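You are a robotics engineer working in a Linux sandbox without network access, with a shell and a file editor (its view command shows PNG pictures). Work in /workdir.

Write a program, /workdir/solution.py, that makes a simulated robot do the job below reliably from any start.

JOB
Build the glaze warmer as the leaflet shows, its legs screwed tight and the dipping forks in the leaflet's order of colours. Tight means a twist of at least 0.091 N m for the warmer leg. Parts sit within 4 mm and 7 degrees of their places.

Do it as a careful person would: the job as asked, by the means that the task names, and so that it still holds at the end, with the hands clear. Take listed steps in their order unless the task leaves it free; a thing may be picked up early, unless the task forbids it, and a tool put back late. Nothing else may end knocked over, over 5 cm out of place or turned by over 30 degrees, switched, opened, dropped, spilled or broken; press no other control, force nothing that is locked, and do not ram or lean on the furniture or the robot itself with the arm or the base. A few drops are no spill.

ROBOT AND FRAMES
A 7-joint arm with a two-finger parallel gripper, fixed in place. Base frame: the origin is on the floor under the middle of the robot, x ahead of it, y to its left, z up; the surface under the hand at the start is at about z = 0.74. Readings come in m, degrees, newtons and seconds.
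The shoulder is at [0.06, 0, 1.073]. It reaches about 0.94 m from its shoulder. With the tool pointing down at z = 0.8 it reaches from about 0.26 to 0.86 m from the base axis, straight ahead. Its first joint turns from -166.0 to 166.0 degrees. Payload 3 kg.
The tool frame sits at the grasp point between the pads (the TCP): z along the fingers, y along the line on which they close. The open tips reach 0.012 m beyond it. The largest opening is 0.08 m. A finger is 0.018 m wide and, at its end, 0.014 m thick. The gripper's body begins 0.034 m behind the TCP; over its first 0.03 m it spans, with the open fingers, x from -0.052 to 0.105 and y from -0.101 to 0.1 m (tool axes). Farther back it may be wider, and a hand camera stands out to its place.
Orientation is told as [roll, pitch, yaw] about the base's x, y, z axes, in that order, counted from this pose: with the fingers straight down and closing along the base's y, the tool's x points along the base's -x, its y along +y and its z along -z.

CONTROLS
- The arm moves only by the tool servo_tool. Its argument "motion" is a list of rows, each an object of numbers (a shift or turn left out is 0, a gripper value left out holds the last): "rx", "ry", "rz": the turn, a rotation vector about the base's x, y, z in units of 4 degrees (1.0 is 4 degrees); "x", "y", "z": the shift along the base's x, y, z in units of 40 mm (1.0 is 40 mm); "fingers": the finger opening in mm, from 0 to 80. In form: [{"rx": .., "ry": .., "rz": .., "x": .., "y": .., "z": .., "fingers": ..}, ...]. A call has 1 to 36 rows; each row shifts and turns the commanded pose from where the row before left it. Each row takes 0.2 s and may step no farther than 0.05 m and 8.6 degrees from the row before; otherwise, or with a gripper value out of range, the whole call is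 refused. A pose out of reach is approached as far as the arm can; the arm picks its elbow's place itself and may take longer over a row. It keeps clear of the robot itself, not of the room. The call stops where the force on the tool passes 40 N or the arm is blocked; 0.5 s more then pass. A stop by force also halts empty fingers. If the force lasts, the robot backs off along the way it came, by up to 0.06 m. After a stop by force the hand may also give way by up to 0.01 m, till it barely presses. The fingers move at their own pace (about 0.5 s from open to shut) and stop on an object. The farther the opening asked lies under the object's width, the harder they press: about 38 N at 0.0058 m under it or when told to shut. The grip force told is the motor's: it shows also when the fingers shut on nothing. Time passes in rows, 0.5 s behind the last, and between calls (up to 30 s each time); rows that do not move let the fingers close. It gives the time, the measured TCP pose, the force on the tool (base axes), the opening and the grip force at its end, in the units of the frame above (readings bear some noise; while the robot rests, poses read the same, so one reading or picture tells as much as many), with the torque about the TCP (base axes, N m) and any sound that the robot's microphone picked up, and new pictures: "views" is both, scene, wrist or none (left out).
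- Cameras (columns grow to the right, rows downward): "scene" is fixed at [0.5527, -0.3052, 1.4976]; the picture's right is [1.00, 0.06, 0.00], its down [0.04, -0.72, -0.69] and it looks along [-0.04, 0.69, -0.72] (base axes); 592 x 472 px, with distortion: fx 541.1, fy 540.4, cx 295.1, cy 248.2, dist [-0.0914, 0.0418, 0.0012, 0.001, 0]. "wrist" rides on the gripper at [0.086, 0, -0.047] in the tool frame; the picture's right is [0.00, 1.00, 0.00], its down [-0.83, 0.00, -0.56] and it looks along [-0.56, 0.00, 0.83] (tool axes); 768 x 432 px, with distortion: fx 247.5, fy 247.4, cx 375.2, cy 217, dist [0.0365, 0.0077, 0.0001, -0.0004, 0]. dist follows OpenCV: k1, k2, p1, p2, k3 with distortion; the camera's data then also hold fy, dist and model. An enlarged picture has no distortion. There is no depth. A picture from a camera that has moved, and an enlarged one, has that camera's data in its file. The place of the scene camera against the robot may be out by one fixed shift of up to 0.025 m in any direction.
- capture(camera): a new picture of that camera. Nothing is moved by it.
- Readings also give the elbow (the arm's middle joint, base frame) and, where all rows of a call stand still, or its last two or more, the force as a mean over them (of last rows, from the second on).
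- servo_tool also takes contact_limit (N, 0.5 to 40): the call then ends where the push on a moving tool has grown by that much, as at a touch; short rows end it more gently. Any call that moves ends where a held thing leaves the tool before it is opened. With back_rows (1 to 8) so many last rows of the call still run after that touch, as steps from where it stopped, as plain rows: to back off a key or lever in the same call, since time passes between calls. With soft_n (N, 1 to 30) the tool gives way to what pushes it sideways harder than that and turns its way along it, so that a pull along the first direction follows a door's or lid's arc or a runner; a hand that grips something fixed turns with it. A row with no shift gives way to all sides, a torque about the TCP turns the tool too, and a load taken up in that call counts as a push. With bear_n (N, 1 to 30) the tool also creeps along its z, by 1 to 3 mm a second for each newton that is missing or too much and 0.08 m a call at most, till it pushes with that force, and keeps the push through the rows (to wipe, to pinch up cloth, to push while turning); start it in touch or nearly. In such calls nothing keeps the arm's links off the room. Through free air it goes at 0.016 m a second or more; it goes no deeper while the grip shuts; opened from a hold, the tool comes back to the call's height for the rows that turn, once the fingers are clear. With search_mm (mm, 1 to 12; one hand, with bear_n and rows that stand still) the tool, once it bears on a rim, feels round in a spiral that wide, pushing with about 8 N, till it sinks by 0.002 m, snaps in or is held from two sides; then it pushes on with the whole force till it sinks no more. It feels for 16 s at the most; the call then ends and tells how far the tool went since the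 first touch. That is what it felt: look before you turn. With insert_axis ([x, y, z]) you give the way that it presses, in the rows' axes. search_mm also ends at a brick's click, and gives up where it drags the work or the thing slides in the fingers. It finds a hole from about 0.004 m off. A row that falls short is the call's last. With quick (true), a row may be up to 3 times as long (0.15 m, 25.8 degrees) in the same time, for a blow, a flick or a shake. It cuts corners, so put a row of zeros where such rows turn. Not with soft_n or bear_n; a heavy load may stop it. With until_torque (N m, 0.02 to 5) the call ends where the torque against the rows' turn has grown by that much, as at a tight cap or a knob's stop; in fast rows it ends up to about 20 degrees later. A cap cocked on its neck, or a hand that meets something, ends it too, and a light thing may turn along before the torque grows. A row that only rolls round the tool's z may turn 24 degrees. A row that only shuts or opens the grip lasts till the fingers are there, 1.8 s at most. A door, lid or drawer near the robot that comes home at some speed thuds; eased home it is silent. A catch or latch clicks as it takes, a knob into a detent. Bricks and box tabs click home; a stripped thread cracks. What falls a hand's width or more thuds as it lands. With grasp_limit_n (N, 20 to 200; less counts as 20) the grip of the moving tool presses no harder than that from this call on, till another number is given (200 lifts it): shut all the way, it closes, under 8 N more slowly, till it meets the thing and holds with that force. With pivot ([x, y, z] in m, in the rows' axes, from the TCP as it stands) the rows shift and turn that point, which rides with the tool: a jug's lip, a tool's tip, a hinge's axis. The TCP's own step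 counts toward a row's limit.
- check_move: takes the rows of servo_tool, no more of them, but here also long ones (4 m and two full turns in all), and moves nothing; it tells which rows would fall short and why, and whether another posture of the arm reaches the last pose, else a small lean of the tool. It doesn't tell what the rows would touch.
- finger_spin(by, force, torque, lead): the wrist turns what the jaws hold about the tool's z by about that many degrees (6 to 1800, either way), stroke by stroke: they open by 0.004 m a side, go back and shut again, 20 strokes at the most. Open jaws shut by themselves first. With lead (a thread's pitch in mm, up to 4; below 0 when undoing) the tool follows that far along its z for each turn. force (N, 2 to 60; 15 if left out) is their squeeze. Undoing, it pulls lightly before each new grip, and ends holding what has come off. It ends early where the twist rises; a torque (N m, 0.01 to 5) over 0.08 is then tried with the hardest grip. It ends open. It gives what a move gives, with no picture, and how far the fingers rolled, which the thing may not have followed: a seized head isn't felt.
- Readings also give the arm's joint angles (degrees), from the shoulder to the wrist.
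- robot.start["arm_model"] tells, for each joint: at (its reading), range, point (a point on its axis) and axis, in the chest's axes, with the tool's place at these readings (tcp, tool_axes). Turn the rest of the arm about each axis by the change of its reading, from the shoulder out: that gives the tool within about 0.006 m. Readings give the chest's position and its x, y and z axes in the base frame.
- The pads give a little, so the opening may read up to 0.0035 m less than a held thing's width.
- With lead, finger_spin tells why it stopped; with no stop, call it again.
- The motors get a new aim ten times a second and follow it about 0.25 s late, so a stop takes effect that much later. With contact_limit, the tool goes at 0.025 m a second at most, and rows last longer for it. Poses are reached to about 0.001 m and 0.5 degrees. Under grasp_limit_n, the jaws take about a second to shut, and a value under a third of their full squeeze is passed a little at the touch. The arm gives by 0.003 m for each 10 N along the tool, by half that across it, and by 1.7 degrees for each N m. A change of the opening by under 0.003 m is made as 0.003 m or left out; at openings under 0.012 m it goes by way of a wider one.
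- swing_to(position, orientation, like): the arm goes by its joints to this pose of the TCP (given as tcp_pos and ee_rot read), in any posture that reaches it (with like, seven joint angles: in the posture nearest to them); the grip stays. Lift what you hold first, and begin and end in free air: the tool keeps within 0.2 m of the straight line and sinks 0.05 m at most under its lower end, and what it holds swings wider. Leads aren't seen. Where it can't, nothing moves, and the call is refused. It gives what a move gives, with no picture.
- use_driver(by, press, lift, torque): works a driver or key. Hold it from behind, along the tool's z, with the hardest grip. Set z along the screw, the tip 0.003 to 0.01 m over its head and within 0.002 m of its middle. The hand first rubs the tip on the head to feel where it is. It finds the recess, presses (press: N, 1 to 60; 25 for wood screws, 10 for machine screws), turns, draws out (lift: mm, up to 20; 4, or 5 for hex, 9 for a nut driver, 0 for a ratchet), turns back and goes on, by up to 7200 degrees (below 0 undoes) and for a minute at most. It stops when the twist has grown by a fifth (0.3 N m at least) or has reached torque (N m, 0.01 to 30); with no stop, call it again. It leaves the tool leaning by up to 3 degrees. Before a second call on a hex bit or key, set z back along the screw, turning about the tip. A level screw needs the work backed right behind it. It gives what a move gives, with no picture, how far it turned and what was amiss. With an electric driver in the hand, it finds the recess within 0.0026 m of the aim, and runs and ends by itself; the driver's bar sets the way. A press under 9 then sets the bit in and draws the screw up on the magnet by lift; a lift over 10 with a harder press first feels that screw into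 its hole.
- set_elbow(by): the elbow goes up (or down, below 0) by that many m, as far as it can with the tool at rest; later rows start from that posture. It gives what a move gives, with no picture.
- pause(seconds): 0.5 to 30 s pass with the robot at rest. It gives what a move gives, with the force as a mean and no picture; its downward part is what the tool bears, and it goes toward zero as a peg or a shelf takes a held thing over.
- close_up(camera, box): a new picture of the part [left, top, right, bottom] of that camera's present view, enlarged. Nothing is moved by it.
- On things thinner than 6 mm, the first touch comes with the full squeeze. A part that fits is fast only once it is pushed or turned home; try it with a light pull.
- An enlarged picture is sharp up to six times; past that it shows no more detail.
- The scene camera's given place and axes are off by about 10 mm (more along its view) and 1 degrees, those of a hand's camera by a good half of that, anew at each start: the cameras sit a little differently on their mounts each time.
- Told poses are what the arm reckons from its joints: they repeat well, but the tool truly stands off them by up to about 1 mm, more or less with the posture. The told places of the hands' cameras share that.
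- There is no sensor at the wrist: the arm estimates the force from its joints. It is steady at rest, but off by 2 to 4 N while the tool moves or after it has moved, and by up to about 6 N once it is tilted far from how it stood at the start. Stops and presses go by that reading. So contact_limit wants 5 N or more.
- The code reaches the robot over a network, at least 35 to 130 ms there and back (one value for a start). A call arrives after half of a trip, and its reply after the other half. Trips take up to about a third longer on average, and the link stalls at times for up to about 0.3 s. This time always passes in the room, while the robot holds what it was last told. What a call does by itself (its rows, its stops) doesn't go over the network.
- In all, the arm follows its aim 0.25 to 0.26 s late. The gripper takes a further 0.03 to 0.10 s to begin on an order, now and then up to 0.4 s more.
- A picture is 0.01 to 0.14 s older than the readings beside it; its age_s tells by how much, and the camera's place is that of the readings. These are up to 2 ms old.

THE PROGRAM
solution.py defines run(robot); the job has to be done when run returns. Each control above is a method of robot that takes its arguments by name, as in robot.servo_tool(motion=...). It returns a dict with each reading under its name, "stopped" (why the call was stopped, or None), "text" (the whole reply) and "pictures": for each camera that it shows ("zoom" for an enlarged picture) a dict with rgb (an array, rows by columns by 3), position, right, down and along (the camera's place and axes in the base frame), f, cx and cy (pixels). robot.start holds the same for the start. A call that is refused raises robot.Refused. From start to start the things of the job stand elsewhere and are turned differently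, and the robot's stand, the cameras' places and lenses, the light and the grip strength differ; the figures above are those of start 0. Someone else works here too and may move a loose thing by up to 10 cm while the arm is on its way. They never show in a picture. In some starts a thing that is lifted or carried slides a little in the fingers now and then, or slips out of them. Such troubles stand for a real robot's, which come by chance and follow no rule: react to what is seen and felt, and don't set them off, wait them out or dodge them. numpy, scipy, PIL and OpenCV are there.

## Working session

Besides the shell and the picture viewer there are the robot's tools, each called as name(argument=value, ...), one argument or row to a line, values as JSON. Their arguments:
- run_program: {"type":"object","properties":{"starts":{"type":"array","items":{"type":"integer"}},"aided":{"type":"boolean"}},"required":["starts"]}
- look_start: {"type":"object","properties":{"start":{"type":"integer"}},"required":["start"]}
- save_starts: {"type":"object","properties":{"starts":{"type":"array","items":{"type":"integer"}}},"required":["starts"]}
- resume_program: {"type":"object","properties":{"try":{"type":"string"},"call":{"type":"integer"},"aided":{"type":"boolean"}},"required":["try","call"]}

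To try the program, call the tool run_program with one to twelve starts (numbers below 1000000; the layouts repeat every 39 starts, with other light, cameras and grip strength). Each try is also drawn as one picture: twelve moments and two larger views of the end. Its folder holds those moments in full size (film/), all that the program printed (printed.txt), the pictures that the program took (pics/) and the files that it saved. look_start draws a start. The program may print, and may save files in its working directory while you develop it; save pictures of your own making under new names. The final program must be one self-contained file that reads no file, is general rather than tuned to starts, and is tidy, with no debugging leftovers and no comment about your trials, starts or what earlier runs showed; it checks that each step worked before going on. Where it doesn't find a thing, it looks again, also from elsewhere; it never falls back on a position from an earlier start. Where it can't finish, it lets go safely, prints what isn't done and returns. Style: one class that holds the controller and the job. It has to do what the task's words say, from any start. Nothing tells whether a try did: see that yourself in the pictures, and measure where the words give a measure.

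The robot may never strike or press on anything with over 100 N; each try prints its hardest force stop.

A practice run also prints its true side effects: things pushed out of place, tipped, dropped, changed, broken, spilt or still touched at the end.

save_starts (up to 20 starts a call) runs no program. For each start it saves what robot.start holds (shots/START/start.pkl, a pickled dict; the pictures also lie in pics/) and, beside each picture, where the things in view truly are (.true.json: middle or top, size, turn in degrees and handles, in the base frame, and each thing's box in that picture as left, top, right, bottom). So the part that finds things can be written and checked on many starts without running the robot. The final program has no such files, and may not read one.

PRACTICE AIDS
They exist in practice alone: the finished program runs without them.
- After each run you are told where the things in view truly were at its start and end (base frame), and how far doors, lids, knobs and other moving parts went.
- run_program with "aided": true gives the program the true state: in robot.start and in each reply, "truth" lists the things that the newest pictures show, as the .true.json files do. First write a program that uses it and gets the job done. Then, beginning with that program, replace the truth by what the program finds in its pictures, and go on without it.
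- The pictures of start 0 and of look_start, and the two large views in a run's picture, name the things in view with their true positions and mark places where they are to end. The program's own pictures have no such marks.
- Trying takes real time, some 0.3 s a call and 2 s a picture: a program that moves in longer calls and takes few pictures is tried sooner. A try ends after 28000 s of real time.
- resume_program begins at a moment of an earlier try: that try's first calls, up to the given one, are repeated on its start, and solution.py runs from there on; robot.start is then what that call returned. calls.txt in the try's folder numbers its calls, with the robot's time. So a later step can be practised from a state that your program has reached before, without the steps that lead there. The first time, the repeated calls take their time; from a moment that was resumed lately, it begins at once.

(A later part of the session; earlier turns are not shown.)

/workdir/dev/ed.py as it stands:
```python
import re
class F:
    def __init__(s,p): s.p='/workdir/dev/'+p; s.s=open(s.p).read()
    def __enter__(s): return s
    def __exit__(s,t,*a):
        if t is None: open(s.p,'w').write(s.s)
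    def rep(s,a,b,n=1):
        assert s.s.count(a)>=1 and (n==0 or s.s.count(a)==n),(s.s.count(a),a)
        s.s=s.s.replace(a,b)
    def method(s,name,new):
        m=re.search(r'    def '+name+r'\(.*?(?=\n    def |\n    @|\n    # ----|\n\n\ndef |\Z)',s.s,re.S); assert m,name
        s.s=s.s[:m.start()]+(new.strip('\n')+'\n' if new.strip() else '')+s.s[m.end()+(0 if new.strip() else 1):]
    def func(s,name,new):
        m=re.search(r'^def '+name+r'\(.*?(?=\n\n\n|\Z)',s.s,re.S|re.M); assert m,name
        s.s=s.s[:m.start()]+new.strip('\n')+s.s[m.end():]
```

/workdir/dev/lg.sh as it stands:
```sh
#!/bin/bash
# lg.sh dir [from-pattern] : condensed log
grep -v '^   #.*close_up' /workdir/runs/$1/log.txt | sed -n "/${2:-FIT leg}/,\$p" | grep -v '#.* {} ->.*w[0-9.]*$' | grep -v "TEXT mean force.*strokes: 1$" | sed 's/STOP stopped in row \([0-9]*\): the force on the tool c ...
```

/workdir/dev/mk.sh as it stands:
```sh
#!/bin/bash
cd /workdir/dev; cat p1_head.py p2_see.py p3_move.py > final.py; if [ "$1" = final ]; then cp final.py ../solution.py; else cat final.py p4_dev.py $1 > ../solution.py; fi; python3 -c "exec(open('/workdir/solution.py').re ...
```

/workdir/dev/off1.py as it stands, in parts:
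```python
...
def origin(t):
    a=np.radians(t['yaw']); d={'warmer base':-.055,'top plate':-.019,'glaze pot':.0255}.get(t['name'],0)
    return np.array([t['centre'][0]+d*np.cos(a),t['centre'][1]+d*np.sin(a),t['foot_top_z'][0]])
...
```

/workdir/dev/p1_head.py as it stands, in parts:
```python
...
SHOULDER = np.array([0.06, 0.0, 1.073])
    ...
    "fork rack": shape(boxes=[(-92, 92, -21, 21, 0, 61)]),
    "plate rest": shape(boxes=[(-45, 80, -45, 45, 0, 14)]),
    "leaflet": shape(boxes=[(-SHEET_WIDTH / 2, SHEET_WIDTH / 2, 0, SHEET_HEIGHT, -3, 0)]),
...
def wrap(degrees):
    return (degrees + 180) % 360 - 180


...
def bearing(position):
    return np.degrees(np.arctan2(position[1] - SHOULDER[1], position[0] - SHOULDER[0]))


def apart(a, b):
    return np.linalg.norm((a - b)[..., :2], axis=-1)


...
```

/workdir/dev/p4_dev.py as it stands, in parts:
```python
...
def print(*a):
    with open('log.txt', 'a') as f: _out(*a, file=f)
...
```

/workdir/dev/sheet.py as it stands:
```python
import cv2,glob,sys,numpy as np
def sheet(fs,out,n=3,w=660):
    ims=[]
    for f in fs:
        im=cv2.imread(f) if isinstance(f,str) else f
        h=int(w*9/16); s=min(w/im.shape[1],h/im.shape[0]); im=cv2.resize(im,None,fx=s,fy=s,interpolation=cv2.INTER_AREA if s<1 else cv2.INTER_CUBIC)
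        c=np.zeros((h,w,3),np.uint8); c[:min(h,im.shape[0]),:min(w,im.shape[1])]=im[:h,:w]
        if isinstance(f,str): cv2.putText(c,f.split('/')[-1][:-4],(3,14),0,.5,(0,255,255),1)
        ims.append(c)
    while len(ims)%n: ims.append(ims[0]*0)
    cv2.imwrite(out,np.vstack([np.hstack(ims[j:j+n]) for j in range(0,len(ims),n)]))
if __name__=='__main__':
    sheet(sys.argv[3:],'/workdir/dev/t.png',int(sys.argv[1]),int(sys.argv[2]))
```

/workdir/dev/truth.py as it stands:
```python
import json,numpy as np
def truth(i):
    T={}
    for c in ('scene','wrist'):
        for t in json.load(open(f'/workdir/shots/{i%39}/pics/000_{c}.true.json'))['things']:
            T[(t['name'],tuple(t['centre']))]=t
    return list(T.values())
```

```bash
cd /workdir; dev/lg.sh 014_start0 "FIT holder"
```

```text
FIT holder real 266s
 plan holder pick [-20. 0. 0.] put [45.36 0. 0. ]
 take holder at [381.5 464.9 749.5] yaw 0.0 lean 0.0
 settle holder share 0.98 shift [0.5 0.07 0.08]
 #142 t602 sv 5 {'cl': 8} -> [382.3 465. 770.1] [-0.3, -0.1, -19.8] F[0.8, 0.2, -0.6] w55.2
 took True grip [ 0.21 0. 20.53]
 grip share 0.98 [ 0.29 0.83 20.6 ] axis [-0.04 -0.33]
 support base share 1.00 shift [-0.03 -0.01 0.23] dyaw -0.15; held-seat [ 0.15 0.89 22.45] lean 0.16
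 goal [458.45 350.61 779.45]
 #147 t611 sv 4 {'cl': 7} -> [458.5 351.1 788.8] [-0.3, -0.2, 45.4] F[0.9, 1.1, -2.2] w44.7
 #148 t614 sv 8 {'cl': 7} -> [458.2 350.2 779.1] [-0.4, -0.2, 45.4] F[1.3, 0.4, 0.4] w44.7
 CONFIRM holder share 0.96 off [-0.18 -0.36 0.47] lean 0.3 dyaw -0.0
FIT tealight real 276s
 plan tealight pick [70. 0. 0.] put [45.2 0. 0. ]
 take tealight at [246.5 595. 747.8] yaw 0.0 lean 0.0
 settle tealight share 1.00 shift [0.74 1.15 1.3 ]
 #156 t623 sv 5 {'cl': 8} -> [247.2 596.1 768.2] [0.1, 0.1, 69.8] F[0.8, 0.7, -0.7] w47.5
 took True grip [-0.12 -0. 19.18]
 grip share 1.00 [ 0.16 0.4 19.45] axis [-0.74 -0.1 ]
 support base share 1.00 shift [ 0.26 -0.05 0.01] dyaw -0.06; held-seat [-1.12 -0.08 20.93] lean 0.34
 goal [458.32 350.68 790.07]
 #161 t631 sv 3 {'cl': 7} -> [458.4 350.1 798.5] [-0.1, -0.3, 45.2] F[0.8, 1.7, -2.0] w36.3
 #162 t633 sv 7 {'cl': 7} -> [458.5 351.1 789. ] [-0.1, -0.3, 45.2] F[1.0, 0.8, -0.7] w36.3 TOUCH7
 CONFIRM tealight share 1.00 off [-0.08 0.21 0.08] lean 0.2 dyaw -0.0
FIT screen real 283s
 plan screen pick [70. 0. 0.] put [45.14 0. 0. ]
 take screen at [304.1 682.2 748.5] yaw 0.0 lean 0.0
 settle screen share 0.99 shift [0.52 0.09 1.01]
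 #170 t644 sv 7 {'cl': 8} -> [304.4 682.4 776.3] [0.1, -0.2, 70.1] F[0.2, 0.6, -0.2] w64.2
 took True grip [ 0.33 -0. 26.91]
 grip share 0.99 [ 1.06 0.52 26.66] axis [-0.09 -0.05]
 support base share 1.00 shift [-0.24 -0.11 0.16] dyaw 0.14; held-seat [-1.12 0.39 34.28] lean 0.33
 goal [458.92 351.31 792.42]
 #175 t654 sv 4 {'cl': 7} -> [458.9 351.3 814.8] [-0.2, 0.2, 44.9] F[0.3, 0.1, -1.3] w53.0
 #176 t658 sv 17 {'cl': 7} -> [459.4 351.3 792.6] [-0.1, 0.2, 45.0] F[-0.4, -0.8, 3.5] w53.0
 CONFIRM screen share 0.98 off [0.81 0.19 0.15] lean 0.2 dyaw 0.0
FIT plate real 293s
 plan plate None
!!bring_near plate from [404.7 603.8 768.3] yaw -45.0 lean 0.0
Traceback (most recent call last):
 File "solution.py", line 1168, in run
 try: _run(_Spy(robot))
 ~~~~^^^^^^^^^^^^^
 File "solution.py", line 1104, in run
 GlazeWarmer(robot).build()
 ~~~~~~~~~~~~~~~~~~~~~~~~^^
 File "solution.py", line 1093, in build
 plate = self.fit("plate", self.base, 0, 0, PLATE_TOP)
 File "solution.py", line 1135, in g
 r = f(self, *a, **k)
 File "solution.py", line 1071, in fit
 self.bring_near(thing)
 ~~~~~~~~~~~~~~~^^^^^^^
 File "solution.py", line 1135, in g
 r = f(self, *a, **k)
 File "solution.py", line 1052, in bring_near
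 raise RuntimeError(f"the {thing.name} can't be reached")
RuntimeError: the plate can't be reached

END real 294s
```

```bash
cd /workdir/dev; python3 - <<'E'
from ed import F
with F('p1_head.py') as f:
    f.rep('boxes=[(-45, 80, -45, 45, 0, 14)]','boxes=[(-45, 80, -5, 5, 0, 14), (-45, -33, -45, 45, 0, 14), (68, 80, -45, 45, 0, 14)]')
E
./mk.sh
```

```text
1170 ../solution.py
```

run_program(
  starts=[0,4,6],
)

```text
start 0: the program ran to its end; ended at 920 s after 332 calls; force stops 0; side effects: none; picture: runs/015_start0/film.png
truly, at the start (base frame, m): warmer base middle [0.499, 0.315, 0.758], turned -45.0 degrees; candle holder middle [0.382, 0.467, 0.759], turned -45.0 degrees; tealight middle [0.247, 0.596, 0.758], turned 162.0 degrees; wind screen middle [0.304, 0.683, 0.766], turned 21.0 degrees; top plate middle [0.419, 0.593, 0.766], turned -45.0 degrees; glaze pot middle [0.795, 0.229, 0.775], turned -35.0 degrees; glaze pot lid middle [0.651, 0.349, 0.765], turned 73.0 degrees; dip cup middle [0.652, 0.195, 0.767], turned -74.0 degrees; dip cup middle [0.746, 0.124, 0.767], turned -45.0 degrees; blue dipping fork middle [0.666, 0.069, 0.811], turned -45.0 degrees; green dipping fork middle [0.603, 0.133, 0.811], turned -45.0 degrees; yellow dipping fork middle [0.698, 0.037, 0.811], turned -45.0 degrees; pink dipping fork middle [0.635, 0.101, 0.811], turned -45.0 degrees; warmer leg middle [0.221, 0.514, 0.798], turned -45.0 degrees; warmer leg middle [0.253, 0.483, 0.798], turned -45.0 degrees; warmer leg middle [0.285, 0.451, 0.798], turned -45.0 degrees
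truly, at the end (base frame, m): warmer base middle [0.498, 0.313, 0.758], turned -45.0 degrees; top plate middle [0.472, 0.337, 0.829], turned -45.0 degrees; glaze pot middle [0.441, 0.369, 0.842], turned -48.0 degrees; glaze pot lid middle [0.458, 0.35, 0.877], turned 75.0 degrees; dip cup middle [0.538, 0.225, 0.776], turned -128.0 degrees; dip cup middle [0.586, 0.273, 0.776], turned -60.0 degrees; blue dipping fork middle [0.483, 0.265, 0.83], turned -10.0 degrees; green dipping fork middle [0.503, 0.285, 0.83], turned 0.0 degrees; yellow dipping fork middle [0.522, 0.305, 0.83], turned 0.0 degrees; pink dipping fork middle [0.543, 0.324, 0.83], turned -10.0 degrees; warmer leg middle [0.519, 0.352, 0.799], turned 8.0 degrees; warmer leg middle [0.459, 0.291, 0.799], turned -12.0 degrees; warmer leg middle [0.458, 0.412, 0.799], turned -2.0 degrees; warmer leg middle [0.398, 0.351, 0.799], turned -2.0 degrees; beech work board middle [0.538, 0.353, 0.745], turned -45.0 degrees; fork block middle [0.651, 0.085, 0.781], turned -45.0 degrees

start 4: the program ran to its end; ended at 752 s after 233 calls; force stops 0; side effects: warmer plate is still touched; picture: runs/015_start4/film.png
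truly, at the start (base frame, m): warmer base middle [0.357, 0.385, 0.758], turned -45.0 degrees; candle holder middle [0.234, 0.531, 0.759], turned -69.0 degrees; tealight middle [0.154, 0.602, 0.758], turned -102.0 degrees; wind screen middle [0.191, 0.752, 0.766], turned 115.0 degrees; top plate middle [0.277, 0.663, 0.766], turned -45.0 degrees; glaze pot middle [0.703, 0.262, 0.775], turned 65.0 degrees; glaze pot lid middle [0.458, 0.522, 0.765], turned 97.0 degrees; dip cup middle [0.513, 0.245, 0.767], turned 134.0 degrees; dip cup middle [0.639, 0.15, 0.767], turned -70.0 degrees; blue dipping fork middle [0.525, 0.14, 0.811], turned -45.0 degrees; green dipping fork middle [0.461, 0.203, 0.811], turned -45.0 degrees; yellow dipping fork middle [0.557, 0.108, 0.811], turned -45.0 degrees; pink dipping fork middle [0.493, 0.171, 0.811], turned -45.0 degrees; warmer leg middle [0.08, 0.585, 0.798], turned -45.0 degrees; warmer leg middle [0.111, 0.553, 0.798], turned -45.0 degrees; warmer leg middle [0.143, 0.521, 0.798], turned -45.0 degrees
truly, at the end (base frame, m): warmer base middle [0.356, 0.384, 0.758], turned -45.0 degrees; candle holder middle [0.317, 0.421, 0.768], turned -3.0 degrees; wind screen middle [0.317, 0.423, 0.782], turned 60.0 degrees; top plate middle [0.299, 0.433, 0.84], turned -44.0 degrees; glaze pot middle [0.703, 0.262, 0.775], turned 65.0 degrees; glaze pot lid middle [0.458, 0.522, 0.765], turned 97.0 degrees; dip cup middle [0.513, 0.245, 0.767], turned 134.0 degrees; dip cup middle [0.639, 0.15, 0.767], turned -70.0 degrees; blue dipping fork middle [0.525, 0.14, 0.811], turned -45.0 degrees; green dipping fork middle [0.462, 0.203, 0.811], turned -45.0 degrees; yellow dipping fork middle [0.557, 0.108, 0.811], turned -45.0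 degrees; pink dipping fork middle [0.493, 0.171, 0.811], turned -45.0 degrees; warmer leg middle [0.378, 0.422, 0.799], turned 4.0 degrees; warmer leg middle [0.317, 0.362, 0.799], turned 4.0 degrees; warmer leg middle [0.317, 0.483, 0.799], turned 12.0 degrees; warmer leg middle [0.256, 0.422, 0.799], turned 16.0 degrees
EXC RuntimeError('the plate did not go into its seat')

start 6: the program ran to its end; ended at 948 s after 344 calls; force stops 0; side effects: none; picture: runs/015_start6/film.png
truly, at the start (base frame, m): warmer base middle [0.463, 0.35, 0.758], turned -45.0 degrees; candle holder middle [0.346, 0.502, 0.759], turned -45.0 degrees; tealight middle [0.262, 0.555, 0.758], turned 121.0 degrees; wind screen middle [0.276, 0.713, 0.766], turned -134.0 degrees; top plate middle [0.383, 0.628, 0.766], turned -45.0 degrees; glaze pot middle [0.841, 0.199, 0.775], turned 27.0 degrees; glaze pot lid middle [0.515, 0.493, 0.765], turned 109.0 degrees; dip cup middle [0.747, 0.099, 0.767], turned 56.0 degrees; dip cup middle [0.731, 0.28, 0.767], turned 121.0 degrees; blue dipping fork middle [0.631, 0.104, 0.811], turned -45.0 degrees; green dipping fork middle [0.567, 0.168, 0.811], turned -45.0 degrees; yellow dipping fork middle [0.663, 0.072, 0.811], turned -45.0 degrees; pink dipping fork middle [0.599, 0.136, 0.811], turned -45.0 degrees; warmer leg middle [0.186, 0.55, 0.798], turned -45.0 degrees; warmer leg middle [0.217, 0.518, 0.798], turned -45.0 degrees; warmer leg middle [0.249, 0.486, 0.798], turned -45.0 degrees
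truly, at the end (base frame, m): warmer base middle [0.462, 0.349, 0.758], turned -45.0 degrees; wind screen middle [0.424, 0.388, 0.782], turned -159.0 degrees; top plate middle [0.437, 0.374, 0.829], turned -46.0 degrees; glaze pot middle [0.405, 0.406, 0.842], turned -46.0 degrees; glaze pot lid middle [0.423, 0.389, 0.877], turned -57.0 degrees; dip cup middle [0.55, 0.309, 0.776], turned 71.0 degrees; dip cup middle [0.502, 0.262, 0.776], turned 37.0 degrees; blue dipping fork middle [0.447, 0.302, 0.83], turned -10.0 degrees; green dipping fork middle [0.467, 0.321, 0.83], turned 0.0 degrees; yellow dipping fork middle [0.487, 0.341, 0.83], turned -9.0 degrees; pink dipping fork middle [0.507, 0.361, 0.83], turned -10.0 degrees; warmer leg middle [0.484, 0.388, 0.799], turned -2.0 degrees; warmer leg middle [0.423, 0.327, 0.799], turned -7.0 degrees; warmer leg middle [0.423, 0.449, 0.799], turned 3.0 degrees; warmer leg middle [0.363, 0.388, 0.799], turned 3.0 degrees; beech work board middle [0.502, 0.389, 0.745], turned -45.0 degrees
```

```bash
cd /workdir; dev/lg.sh 015_start0 "FIT plate"
```

```text
FIT plate real 287s
 plan plate pick [135.04 0. 0. ] put [135.35 0. 0. ]
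 take plate at [404.8 604.4 768.2] yaw -45.0 lean 0.0
 settle plate share 0.99 shift [0.27 0.9 0.04]
 #188 t679 sv 6 {'cl': 8} -> [375.1 574.9 768.3] [-0.3, 0.0, 134.9] F[0.5, -0.3, -1.2] w36.1
 took True grip [ -0.09 -42.8 0.44]
 grip share 0.99 [ -0.17 -42.65 0.61] axis [-0.15 -0.25]
 support base share 0.50 shift [-11.78 -11.72 0.05] dyaw -0.61; held-seat [11.32 12.14 26.15] lean 0.26
 grip share 0.99 [ 0.13 -43.35 0.35] axis [-0.11 -0.26]
 support base share 0.53 shift [-21.64 -20.53 0.34] dyaw -0.98; held-seat [11.19 8.72 26.1 ] lean 0.19
 grip share 0.98 [ -0.02 -43.13 0.95] axis [-0.09 -0.31]
 support base share 0.61 shift [-1.2 1.47 0.55] dyaw -6.16; held-seat [-21.08 -22.44 25.62] lean 0.30
 grip share 0.99 [ 0.25 -43.2 0.66] axis [-0.06 -0.23]
 support base share 0.40 shift [-10.14 -11.59 -0.32] dyaw -6.07; held-seat [ 8.69 13.57 27.13] lean 0.24
 goal [414.61 311.33 830.7 ]
 #200 t694 sv 3 {'cl': 7} -> [415.1 311.7 844.4] [-0.3, 0.1, 129.6] F[0.2, 0.1, -1.5] w24.4
 #201 t695 sv 11 {'cl': 7} -> [414.9 311.5 842.1] [-0.2, 0.1, 129.5] F[-0.4, -0.4, 0.0] w24.4 TOUCH4
 #202 t712 sv 2 {'bear_n': 8, 'search_mm': 3, 'insert_axis': [0, 0, -1]} -> [416.9 310.2 841.8] [-0.5, 0.0, 129.8] F[-2.0, 1.6, 6.6] w24.4
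 TEXT mean force: [0.27, 0.58, 5.59] | the tool went since the first touch: [0.0021, -0.0015, 0.0]
 grip share 0.98 [ -0.08 -42.75 0.18] axis [-0.02 0.02]
 support base share 0.73 shift [-0.09 -0.03 -0. ] dyaw -0.40; held-seat [-0.08 -1.5 23.23] lean 0.22
 goal [428.08 319.8 830.77]
 #205 t716 sv 3 {'cl': 7} -> [428. 320.5 844.8] [0.2, 0.1, 135.3] F[1.0, 0.3, -2.5] w24.4
 #206 t719 sv 11 {'cl': 7} -> [428. 319.4 831.1] [0.1, 0.0, 135.3] F[0.4, 0.1, -0.9] w24.4 TOUCH11
 CONFIRM plate share 0.99 off [-0.03 -0.12 1. ] lean 0.1 dyaw 0.4
FIT cup real 319s
 plan cup pick [20. 10. 0.] put [-35.05 10. -0. ]
 take cup at [650.2 193.3 748.9] yaw 0.0 lean 0.0
 settle cup share 0.98 shift [ 0.87 -0.09 0.34]
 #213 t731 sv 5 {'cl': 8} -> [651.4 193.1 783.9] [0.0, 10.0, 19.9] F[0.1, 1.5, 0.3] w64.5
 took True grip [-5.78 -0. 34.06]
 grip share 0.98 [-6.18 -0.96 33.89] axis [9.89 0.13]
 support base share 0.84 shift [0.2 0.37 0.11] dyaw 0.37; held-seat [-0.51 -1.48 22.6 ] lean 0.19
 goal [536.91 224.88 793. ]
 #218 t740 sv 4 {'cl': 7} -> [536.4 224.8 802. ] [-0.1, 9.8, -35.4] F[0.6, 0.2, -1.0] w53.2
 #219 t742 sv 8 {'cl': 7} -> [537.9 224.9 793. ] [0.0, 9.8, -34.9] F[1.4, -0.1, 3.0] w53.2
 CONFIRM cup share 1.00 off [ 0.77 -0.32 -0.28] lean 0.2 dyaw -0.0
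FIT cup real 330s
 plan cup pick [10. 10. 0.] put [-4.68 10. 0. ]
 take cup at [744.5 121.8 749.1] yaw 0.0 lean 0.0
 settle cup share 0.97 shift [0.82 0.2 0.15]
 #227 t754 sv 5 {'cl': 8} -> [744.6 122.6 782.9] [-0.2, 10.1, 10.1] F[0.1, 0.8, 0.4] w64.2
 took True grip [-6.38 0. 33.3 ]
 grip share 0.92 [-6.13 -0.59 33.02] axis [ 9.91 -0.13]
 support base share 1.00 shift [ 0.43 -0.52 0.03] dyaw 0.03; held-seat [-0.47 0.25 22.84] lean 0.19
 goal [584.67 272.35 792.06]
 #232 t762 sv 4 {'cl': 7} -> [584.4 272.2 801.7] [0.0, 10.1, -4.5] F[0.1, 1.1, -0.5] w53.0
 #233 t764 sv 8 {'cl': 7} -> [584.7 271.7 791.8] [-0.1, 10.0, -4.6] F[-1.8, 0.2, 4.0] w53.0
 CONFIRM cup share 1.00 off [ 0.22 -0.2 0.48] lean 0.1 dyaw -0.0
FIT pot real 340s
 plan pot pick [19.41 -5. 0. ] put [11.35 -5. 0. ]
 take pot at [815.2 213.8 746.8] yaw -36.6 lean 0.0
 settle pot share 0.98 shift [ 0.58 -0.91 0.75]
 #241 t774 sv 8 {'cl': 8} -> [816.3 213.3 787. ] [-0.1, -4.8, 20.1] F[1.1, 0.1, -1.3] w80.1
 took True grip [ 3.65 -0. 39.06]
 grip share 0.82 [ 3.8 -0.22 37.21] axis [-4.75 0.14]
 support plate share 0.99 shift [ 0.46 -0.19 0.32] dyaw -0.18; held-seat [-0.58 -0.08 28.44] lean 0.24
 grip share 0.80 [ 3.74 0.06 37.11] axis [-4.61 0.06]
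 support plate share 0.99 shift [-0.33 0.13 0.35] dyaw 0.02; held-seat [ 0.92 -0.23 27.22] lean 0.46
 goal [458.48 349.23 856.08]
 #248 t785 sv 4 {'cl': 7} -> [458.3 350. 870.7] [0.3, -4.9, 6.8] F[1.5, 1.8, -2.1] w74.6
 #249 t788 sv 12 {'cl': 7} -> [459.1 348.5 854.5] [0.3, -5.0, 6.8] F[2.6, 1.5, -1.2] w74.6
 CONFIRM pot share 0.99 off [ 0.56 -0.86 -2.95] lean 0.2 dyaw -4.0
FIT lid real 352s
 plan lid pick [40. 0. 0.] put [45.18 0. 0. ]
 take lid at [650.5 348. 748.4] yaw 0.0 lean 0.0
 settle lid share 0.93 shift [-0.34 -0.13 0.8 ]
 #256 t796 sv 6 {'cl': 8} -> [649.9 347.5 775.8] [0.1, -0.1, 40.0] F[0.0, 1.0, -0.4] w24.9
 took True grip [-0.48 0. 26.82]
 grip share 1.00 [-0.79 0.28 26.24] axis [0.03 0.32]
 support pot share 0.97 shift [-0.17 -0.09 -0.93] dyaw -2.87; held-seat [-0.08 0.64 22.45] lean 0.09
 grip share 1.00 [-0.44 0.34 26.64] axis [-0.05 0.37]
 support pot share 0.98 shift [-0.21 -0.53 -1.55] dyaw -0.43; held-seat [ 0.49 -0.12 21.68] lean 0.30
 goal [457.51 348.42 887.52]
 #263 t805 sv 4 {'cl': 7} -> [457.1 348.8 895.8] [0.2, -0.3, 42.4] F[1.9, 0.7, -1.3] w15.0
 #264 t807 sv 7 {'cl': 7} -> [458.2 348.1 887.1] [0.3, -0.1, 42.5] F[1.0, 0.6, 1.8] w15.0
 CONFIRM lid share 0.92 off [ 0.54 0.13 -1.96] lean 0.1 dyaw 0.0
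FIT blue fork real 363s
 plan blue fork pick [-0. 0. 0.] put [35.18 0. 0. ]
 take blue fork at [665.2 67.1 756.5] yaw 0.0 lean 0.0
 settle blue fork share 0.96 shift [ 2.13 0.26 -2.24]
 #271 t816 sv 8 {'cl': 8} -> [667.3 67.5 853. ] [-0.3, 0.1, -0.2] F[1.1, 1.3, -1.2] w24.0
 took True grip [-0.19 0. 98.75]
 grip share 1.00 [ 0.58 0.77 97.71] axis [-0.87 -0.31]
 support plate share 1.00 shift [-0.29 -0.69 0.2 ] dyaw 0.16; held-seat [-1.42 1.19 70.05] lean 1.10
 grip share 0.97 [ 0.22 1.06 97.65] axis [-0.77 -0.32]
 support plate share 1.00 shift [-0.02 0.21 0.34] dyaw -0.01; held-seat [ 0.28 0.5 68.48] lean 0.18
 goal [482.82 262.9 874.42]
 #278 t825 sv 3 {'cl': 7} -> [482.9 263.2 931.5] [-0.2, -0.9, 35.3] F[0.2, 0.1, -0.1] w12.5
 #279 t833 sv 36 {'cl': 7} -> [483.5 263.8 878.9] [-0.2, -1.2, 35.3] F[1.6, 1.0, 1.2] w12.5
 #280 t835 sv 4 {'cl': 7} -> [483.8 263.9 872.7] [-0.2, -1.3, 35.3] F[3.2, 2.3, 0.4] w12.5
 CONFIRM blue fork share 0.95 off [ 1.16 0.78 -3.58] lean 0.5 dyaw -0.0
FIT green fork real 376s
 plan green fork pick [0. 0. 0.] put [45.34 0. 0. ]
 take green fork at [600.7 131.8 754. ] yaw 0.0 lean 0.0
 settle green fork share 0.93 shift [ 4.91 -0.47 -0.49]
 settle green fork share 0.96 shift [-0.42 -0.13 -0.46]
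 #289 t844 sv 8 {'cl': 8} -> [603.9 131.1 851.2] [-0.1, -0.2, -0.2] F[1.1, 0.4, -0.4] w23.5
 took True grip [-0.85 0. 98.21]
 grip share 0.97 [ 0.96 0.31 96.11] axis [-1.15 0.23]
 support plate share 1.00 shift [ 0.12 0.04 -0.06] dyaw -0.12; held-seat [-1.69 -0.89 71.81] lean 0.98
 grip share 0.97 [ 0.58 0.17 96.02] axis [-1.21 0.36]
 support plate share 1.00 shift [-0.02 0.03 0.14] dyaw -0.03; held-seat [-0.13 -0.62 68.8 ] lean 0.22
 goal [503.23 283.02 872.6 ]
 #296 t853 sv 3 {'cl': 7} -> [503. 283.8 929.6] [0.4, -1.0, 44.8] F[0.8, 1.1, -0.7] w12.5
 #297 t861 sv 36 {'cl': 7} -> [504. 283.9 876.1] [0.4, -1.1, 44.8] F[2.3, 0.0, 0.2] w12.5
 #298 t863 sv 4 {'cl': 7} -> [503.7 284.2 870.4] [0.3, -1.2, 44.8] F[2.8, 1.5, 1.2] w12.5
 CONFIRM green fork share 0.90 off [ 0.48 1.41 -3.04] lean 0.2 dyaw -0.0
FIT yellow fork real 390s
 plan yellow fork pick [0. 0. 0.] put [45.19 0. 0. ]
 take yellow fork at [697.7 35.1 756.2] yaw 0.0 lean 0.0
 settle yellow fork share 0.95 shift [ 0.66 1.17 -1.88]
 #305 t872 sv 8 {'cl': 8} -> [698.4 35.6 853.1] [-0.1, -0.3, 0.0] F[0.5, 0.9, 0.9] w23.5
 took True grip [ 0.72 0. 99.04]
 grip share 1.00 [ 0.31 -0.03 98.39] axis [-1.38 0.25]
 support plate share 1.00 shift [-0.21 -0.79 0.01] dyaw 0.04; held-seat [ 0.4 1.69 69.86] lean 1.18
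 grip share 0.95 [ 0.13 -0.19 98.11] axis [-1.16 0.43]
 support plate share 1.00 shift [0.02 0.06 0.03] dyaw -0.08; held-seat [ 0.67 -0.62 69.05] lean 0.49
 goal [521.33 301.62 874.55]
 #312 t881 sv 4 {'cl': 7} -> [521.1 302.7 931.8] [0.2, -1.6, 45.2] F[1.3, 0.9, -1.1] w12.5
 #313 t889 sv 36 {'cl': 7} -> [521.4 303.2 879.8] [0.2, -2.0, 45.3] F[1.8, 2.0, 2.6] w12.5
 #314 t890 sv 4 {'cl': 7} -> [522.2 303.4 872.7] [0.1, -2.0, 45.2] F[3.0, 3.6, 0.0] w12.5
 CONFIRM yellow fork share 0.97 off [ 0.53 1.86 -3.54] lean 0.3 dyaw -0.0
FIT pink fork real 404s
 plan pink fork pick [10. 0. 0.] put [45.14 0. 0. ]
 take pink fork at [633.1 99.3 756.6] yaw 0.0 lean 0.0
 settle pink fork share 0.95 shift [ 2.34 0.26 -1.55]
 #321 t899 sv 8 {'cl': 8} -> [635.9 99.4 853. ] [0.1, 0.0, 10.0] F[-0.1, 0.9, -0.5] w23.5
 took True grip [ 0.41 0. 97.96]
 grip share 0.97 [ 0.4 0.43 97.76] axis [-0.51 0.09]
 support plate share 1.00 shift [-0.07 0.02 0.15] dyaw -0.10; held-seat [ 0.67 1.46 69.95] lean 0.21
 goal [543.13 322.94 874.35]
 #326 t906 sv 4 {'cl': 7} -> [542.6 322.5 931. ] [0.1, -0.3, 44.9] F[0.4, 1.0, -0.8] w12.8
 #327 t914 sv 36 {'cl': 7} -> [543.5 323.5 878.7] [-0.1, -0.4, 45.0] F[4.2, 2.3, 0.4] w12.8
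 #328 t916 sv 4 {'cl': 7} -> [543.4 323.7 872.5] [-0.1, -0.5, 45.0] F[4.7, 3.2, 0.1] w12.8
 CONFIRM pink fork share 0.97 off [ 1. 1.24 -3.22] lean 0.3 dyaw 0.0
END real 416s
```

```bash
cd /workdir; ls runs/015_start0/film | tail -4; python3 dev/sheet.py 3 640 $(ls runs/015_start0/o*plate.jpg | sed -n '1p;5p') $(ls runs/015_start0/o*pot.jpg | tail -1) $(ls runs/015_start0/o*lid.jpg | tail -1) $(ls runs/015_start0/o*green*.jpg | tail -1) $(ls runs/015_start0/o*cup.jpg | head -1) $(ls runs/015_start0/o*tealight.jpg | head -1) $(ls runs/015_start0/o*screen.jpg | head -1) $(ls runs/015_start0/pics/*zoom.png | tail -1)
```

```text
08_467s.png
09_585s.png
10_767s.png
11_920s.png
```

View /workdir/dev/t.png

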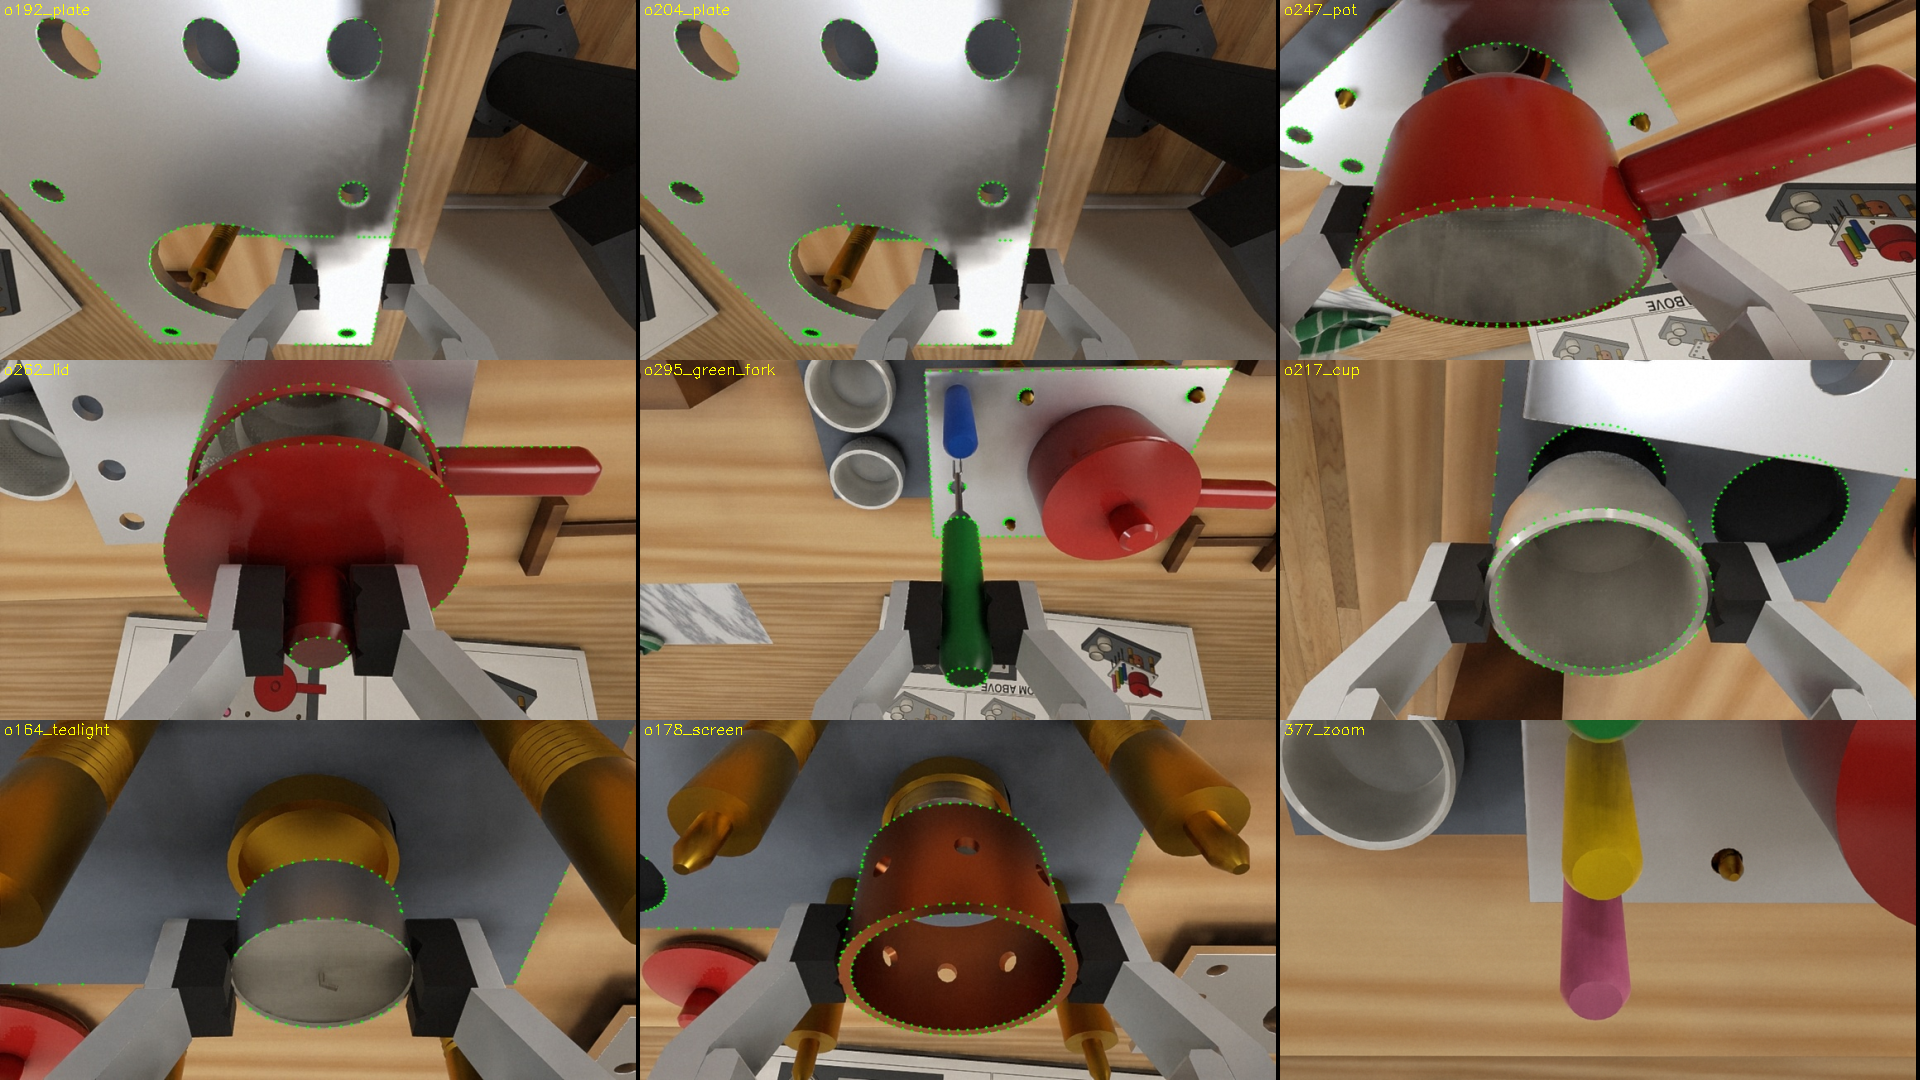

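View /workdir/runs/015_start0/film.png

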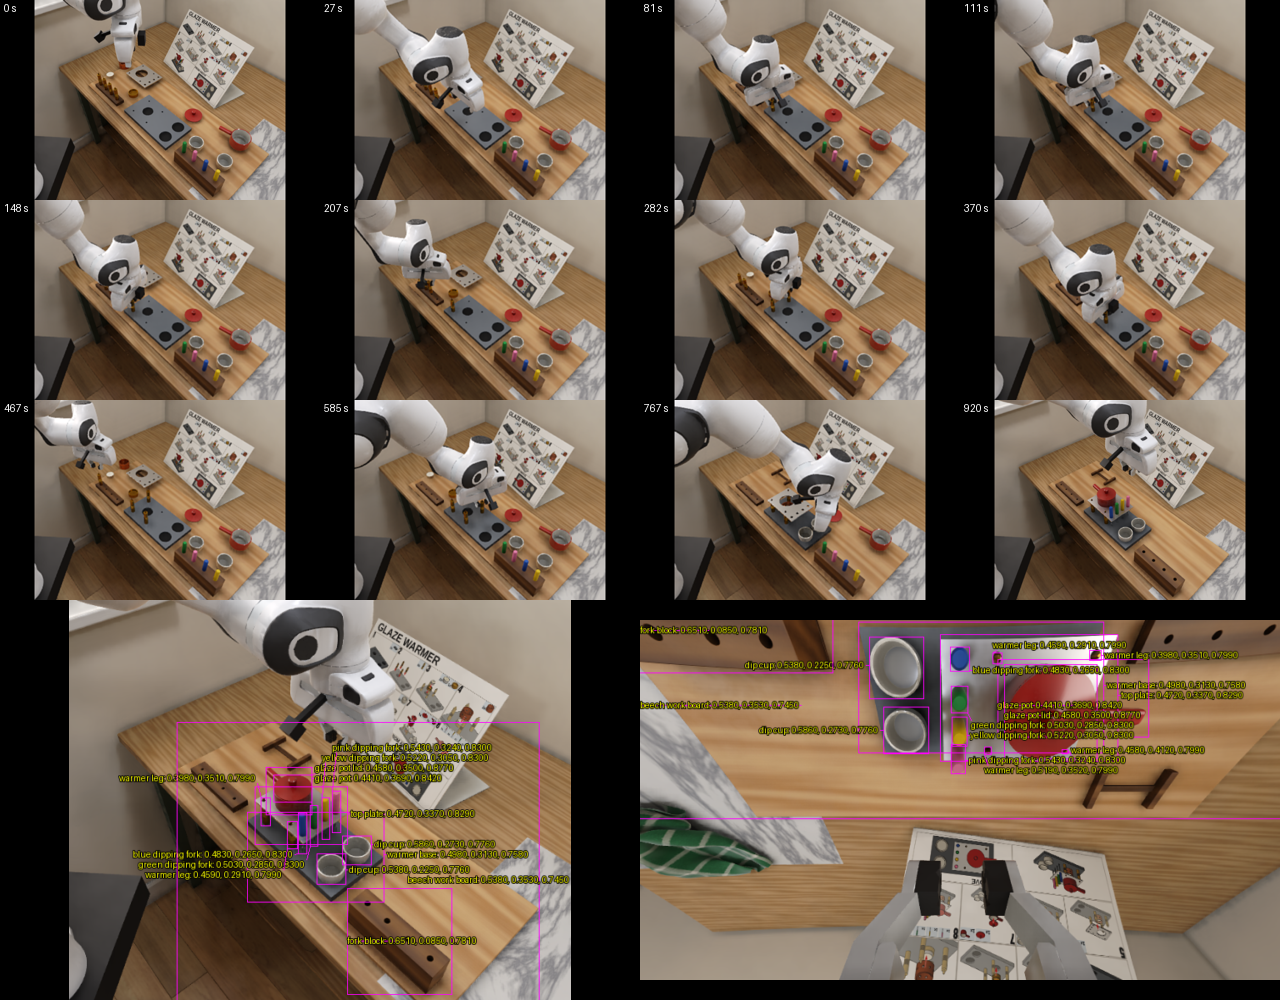

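```bash
cd /workdir/dev; cat > m6.py <<'E'
from off1 import *
for st in range(39):
    for t in truth(st):
        if t['name']=='glaze pot':
            o=origin(t); r=apart(o,SHOULDER)
            if r>0.80: print(st,round(r,3),'handle off inward',round(wrap(t['yaw']-bearing(o))),end=' | ')
E
python3 m6.py; cd ..; ls runs/015_start0/pics | sed -n '/zoom.png/p' | tail -32 | tr '\n' ' '; grep -n "close_up" runs/015_start0/log.txt | tail -32 | cut -d'#' -f2 | cut -d' ' -f1 | tr '\n' ' '; python3 dev/sheet.py 2 900 $(ls runs/015_start0/pics/*zoom.png | tail -25 | head -4)
```

```text
2 0.816 handle off inward 36 | 3 0.829 handle off inward -61 | 5 0.828 handle off inward 99 | 6 0.831 handle off inward 12 | 9 0.864 handle off inward 11 | 11 0.885 handle off inward 138 | 12 0.83 handle off inward -91 | 13 0.832 handle off inward -50 | 18 0.802 handle off inward -80 | 21 0.869 handle off inward -49 | 22 0.829 handle off inward -37 | 23 0.854 handle off inward -58 | 27 0.871 handle off inward 126 | 28 0.825 handle off inward -71 | 29 0.877 handle off inward -71 | 31 0.817 handle off inward 76 | 32 0.846 handle off inward 84 | 33 0.856 handle off inward 129 | 36 0.866 handle off inward 91 | 37 0.893 handle off inward -80 | 38 0.872 handle off inward 107 | 245_zoom.png 250_zoom.png 253_zoom.png 259_zoom.png 264_zoom.png 267_zoom.png 273_zoom.png 279_zoom.png 282_zoom.png 288_zoom.png 290_zoom.png 295_zoom.png 297_zoom.png 303_zoom.png 305_zoom.png 311_zoom.png 313_zoom.png 319_zoom.png 321_zoom.png 327_zoom.png 329_zoom.png 331_zoom.png 337_zoom.png 340_zoom.png 346_zoom.png 348_zoom.png 354_zoom.png 356_zoom.png 362_zoom.png 364_zoom.png 371_zoom.png 377_zoom.png 204 209 211 217 222 225 231 236 239 245 247 252 254 260 262 267 269 275 277 283 285 287 293 295 301 303 309 311 317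 319 325 331 
```

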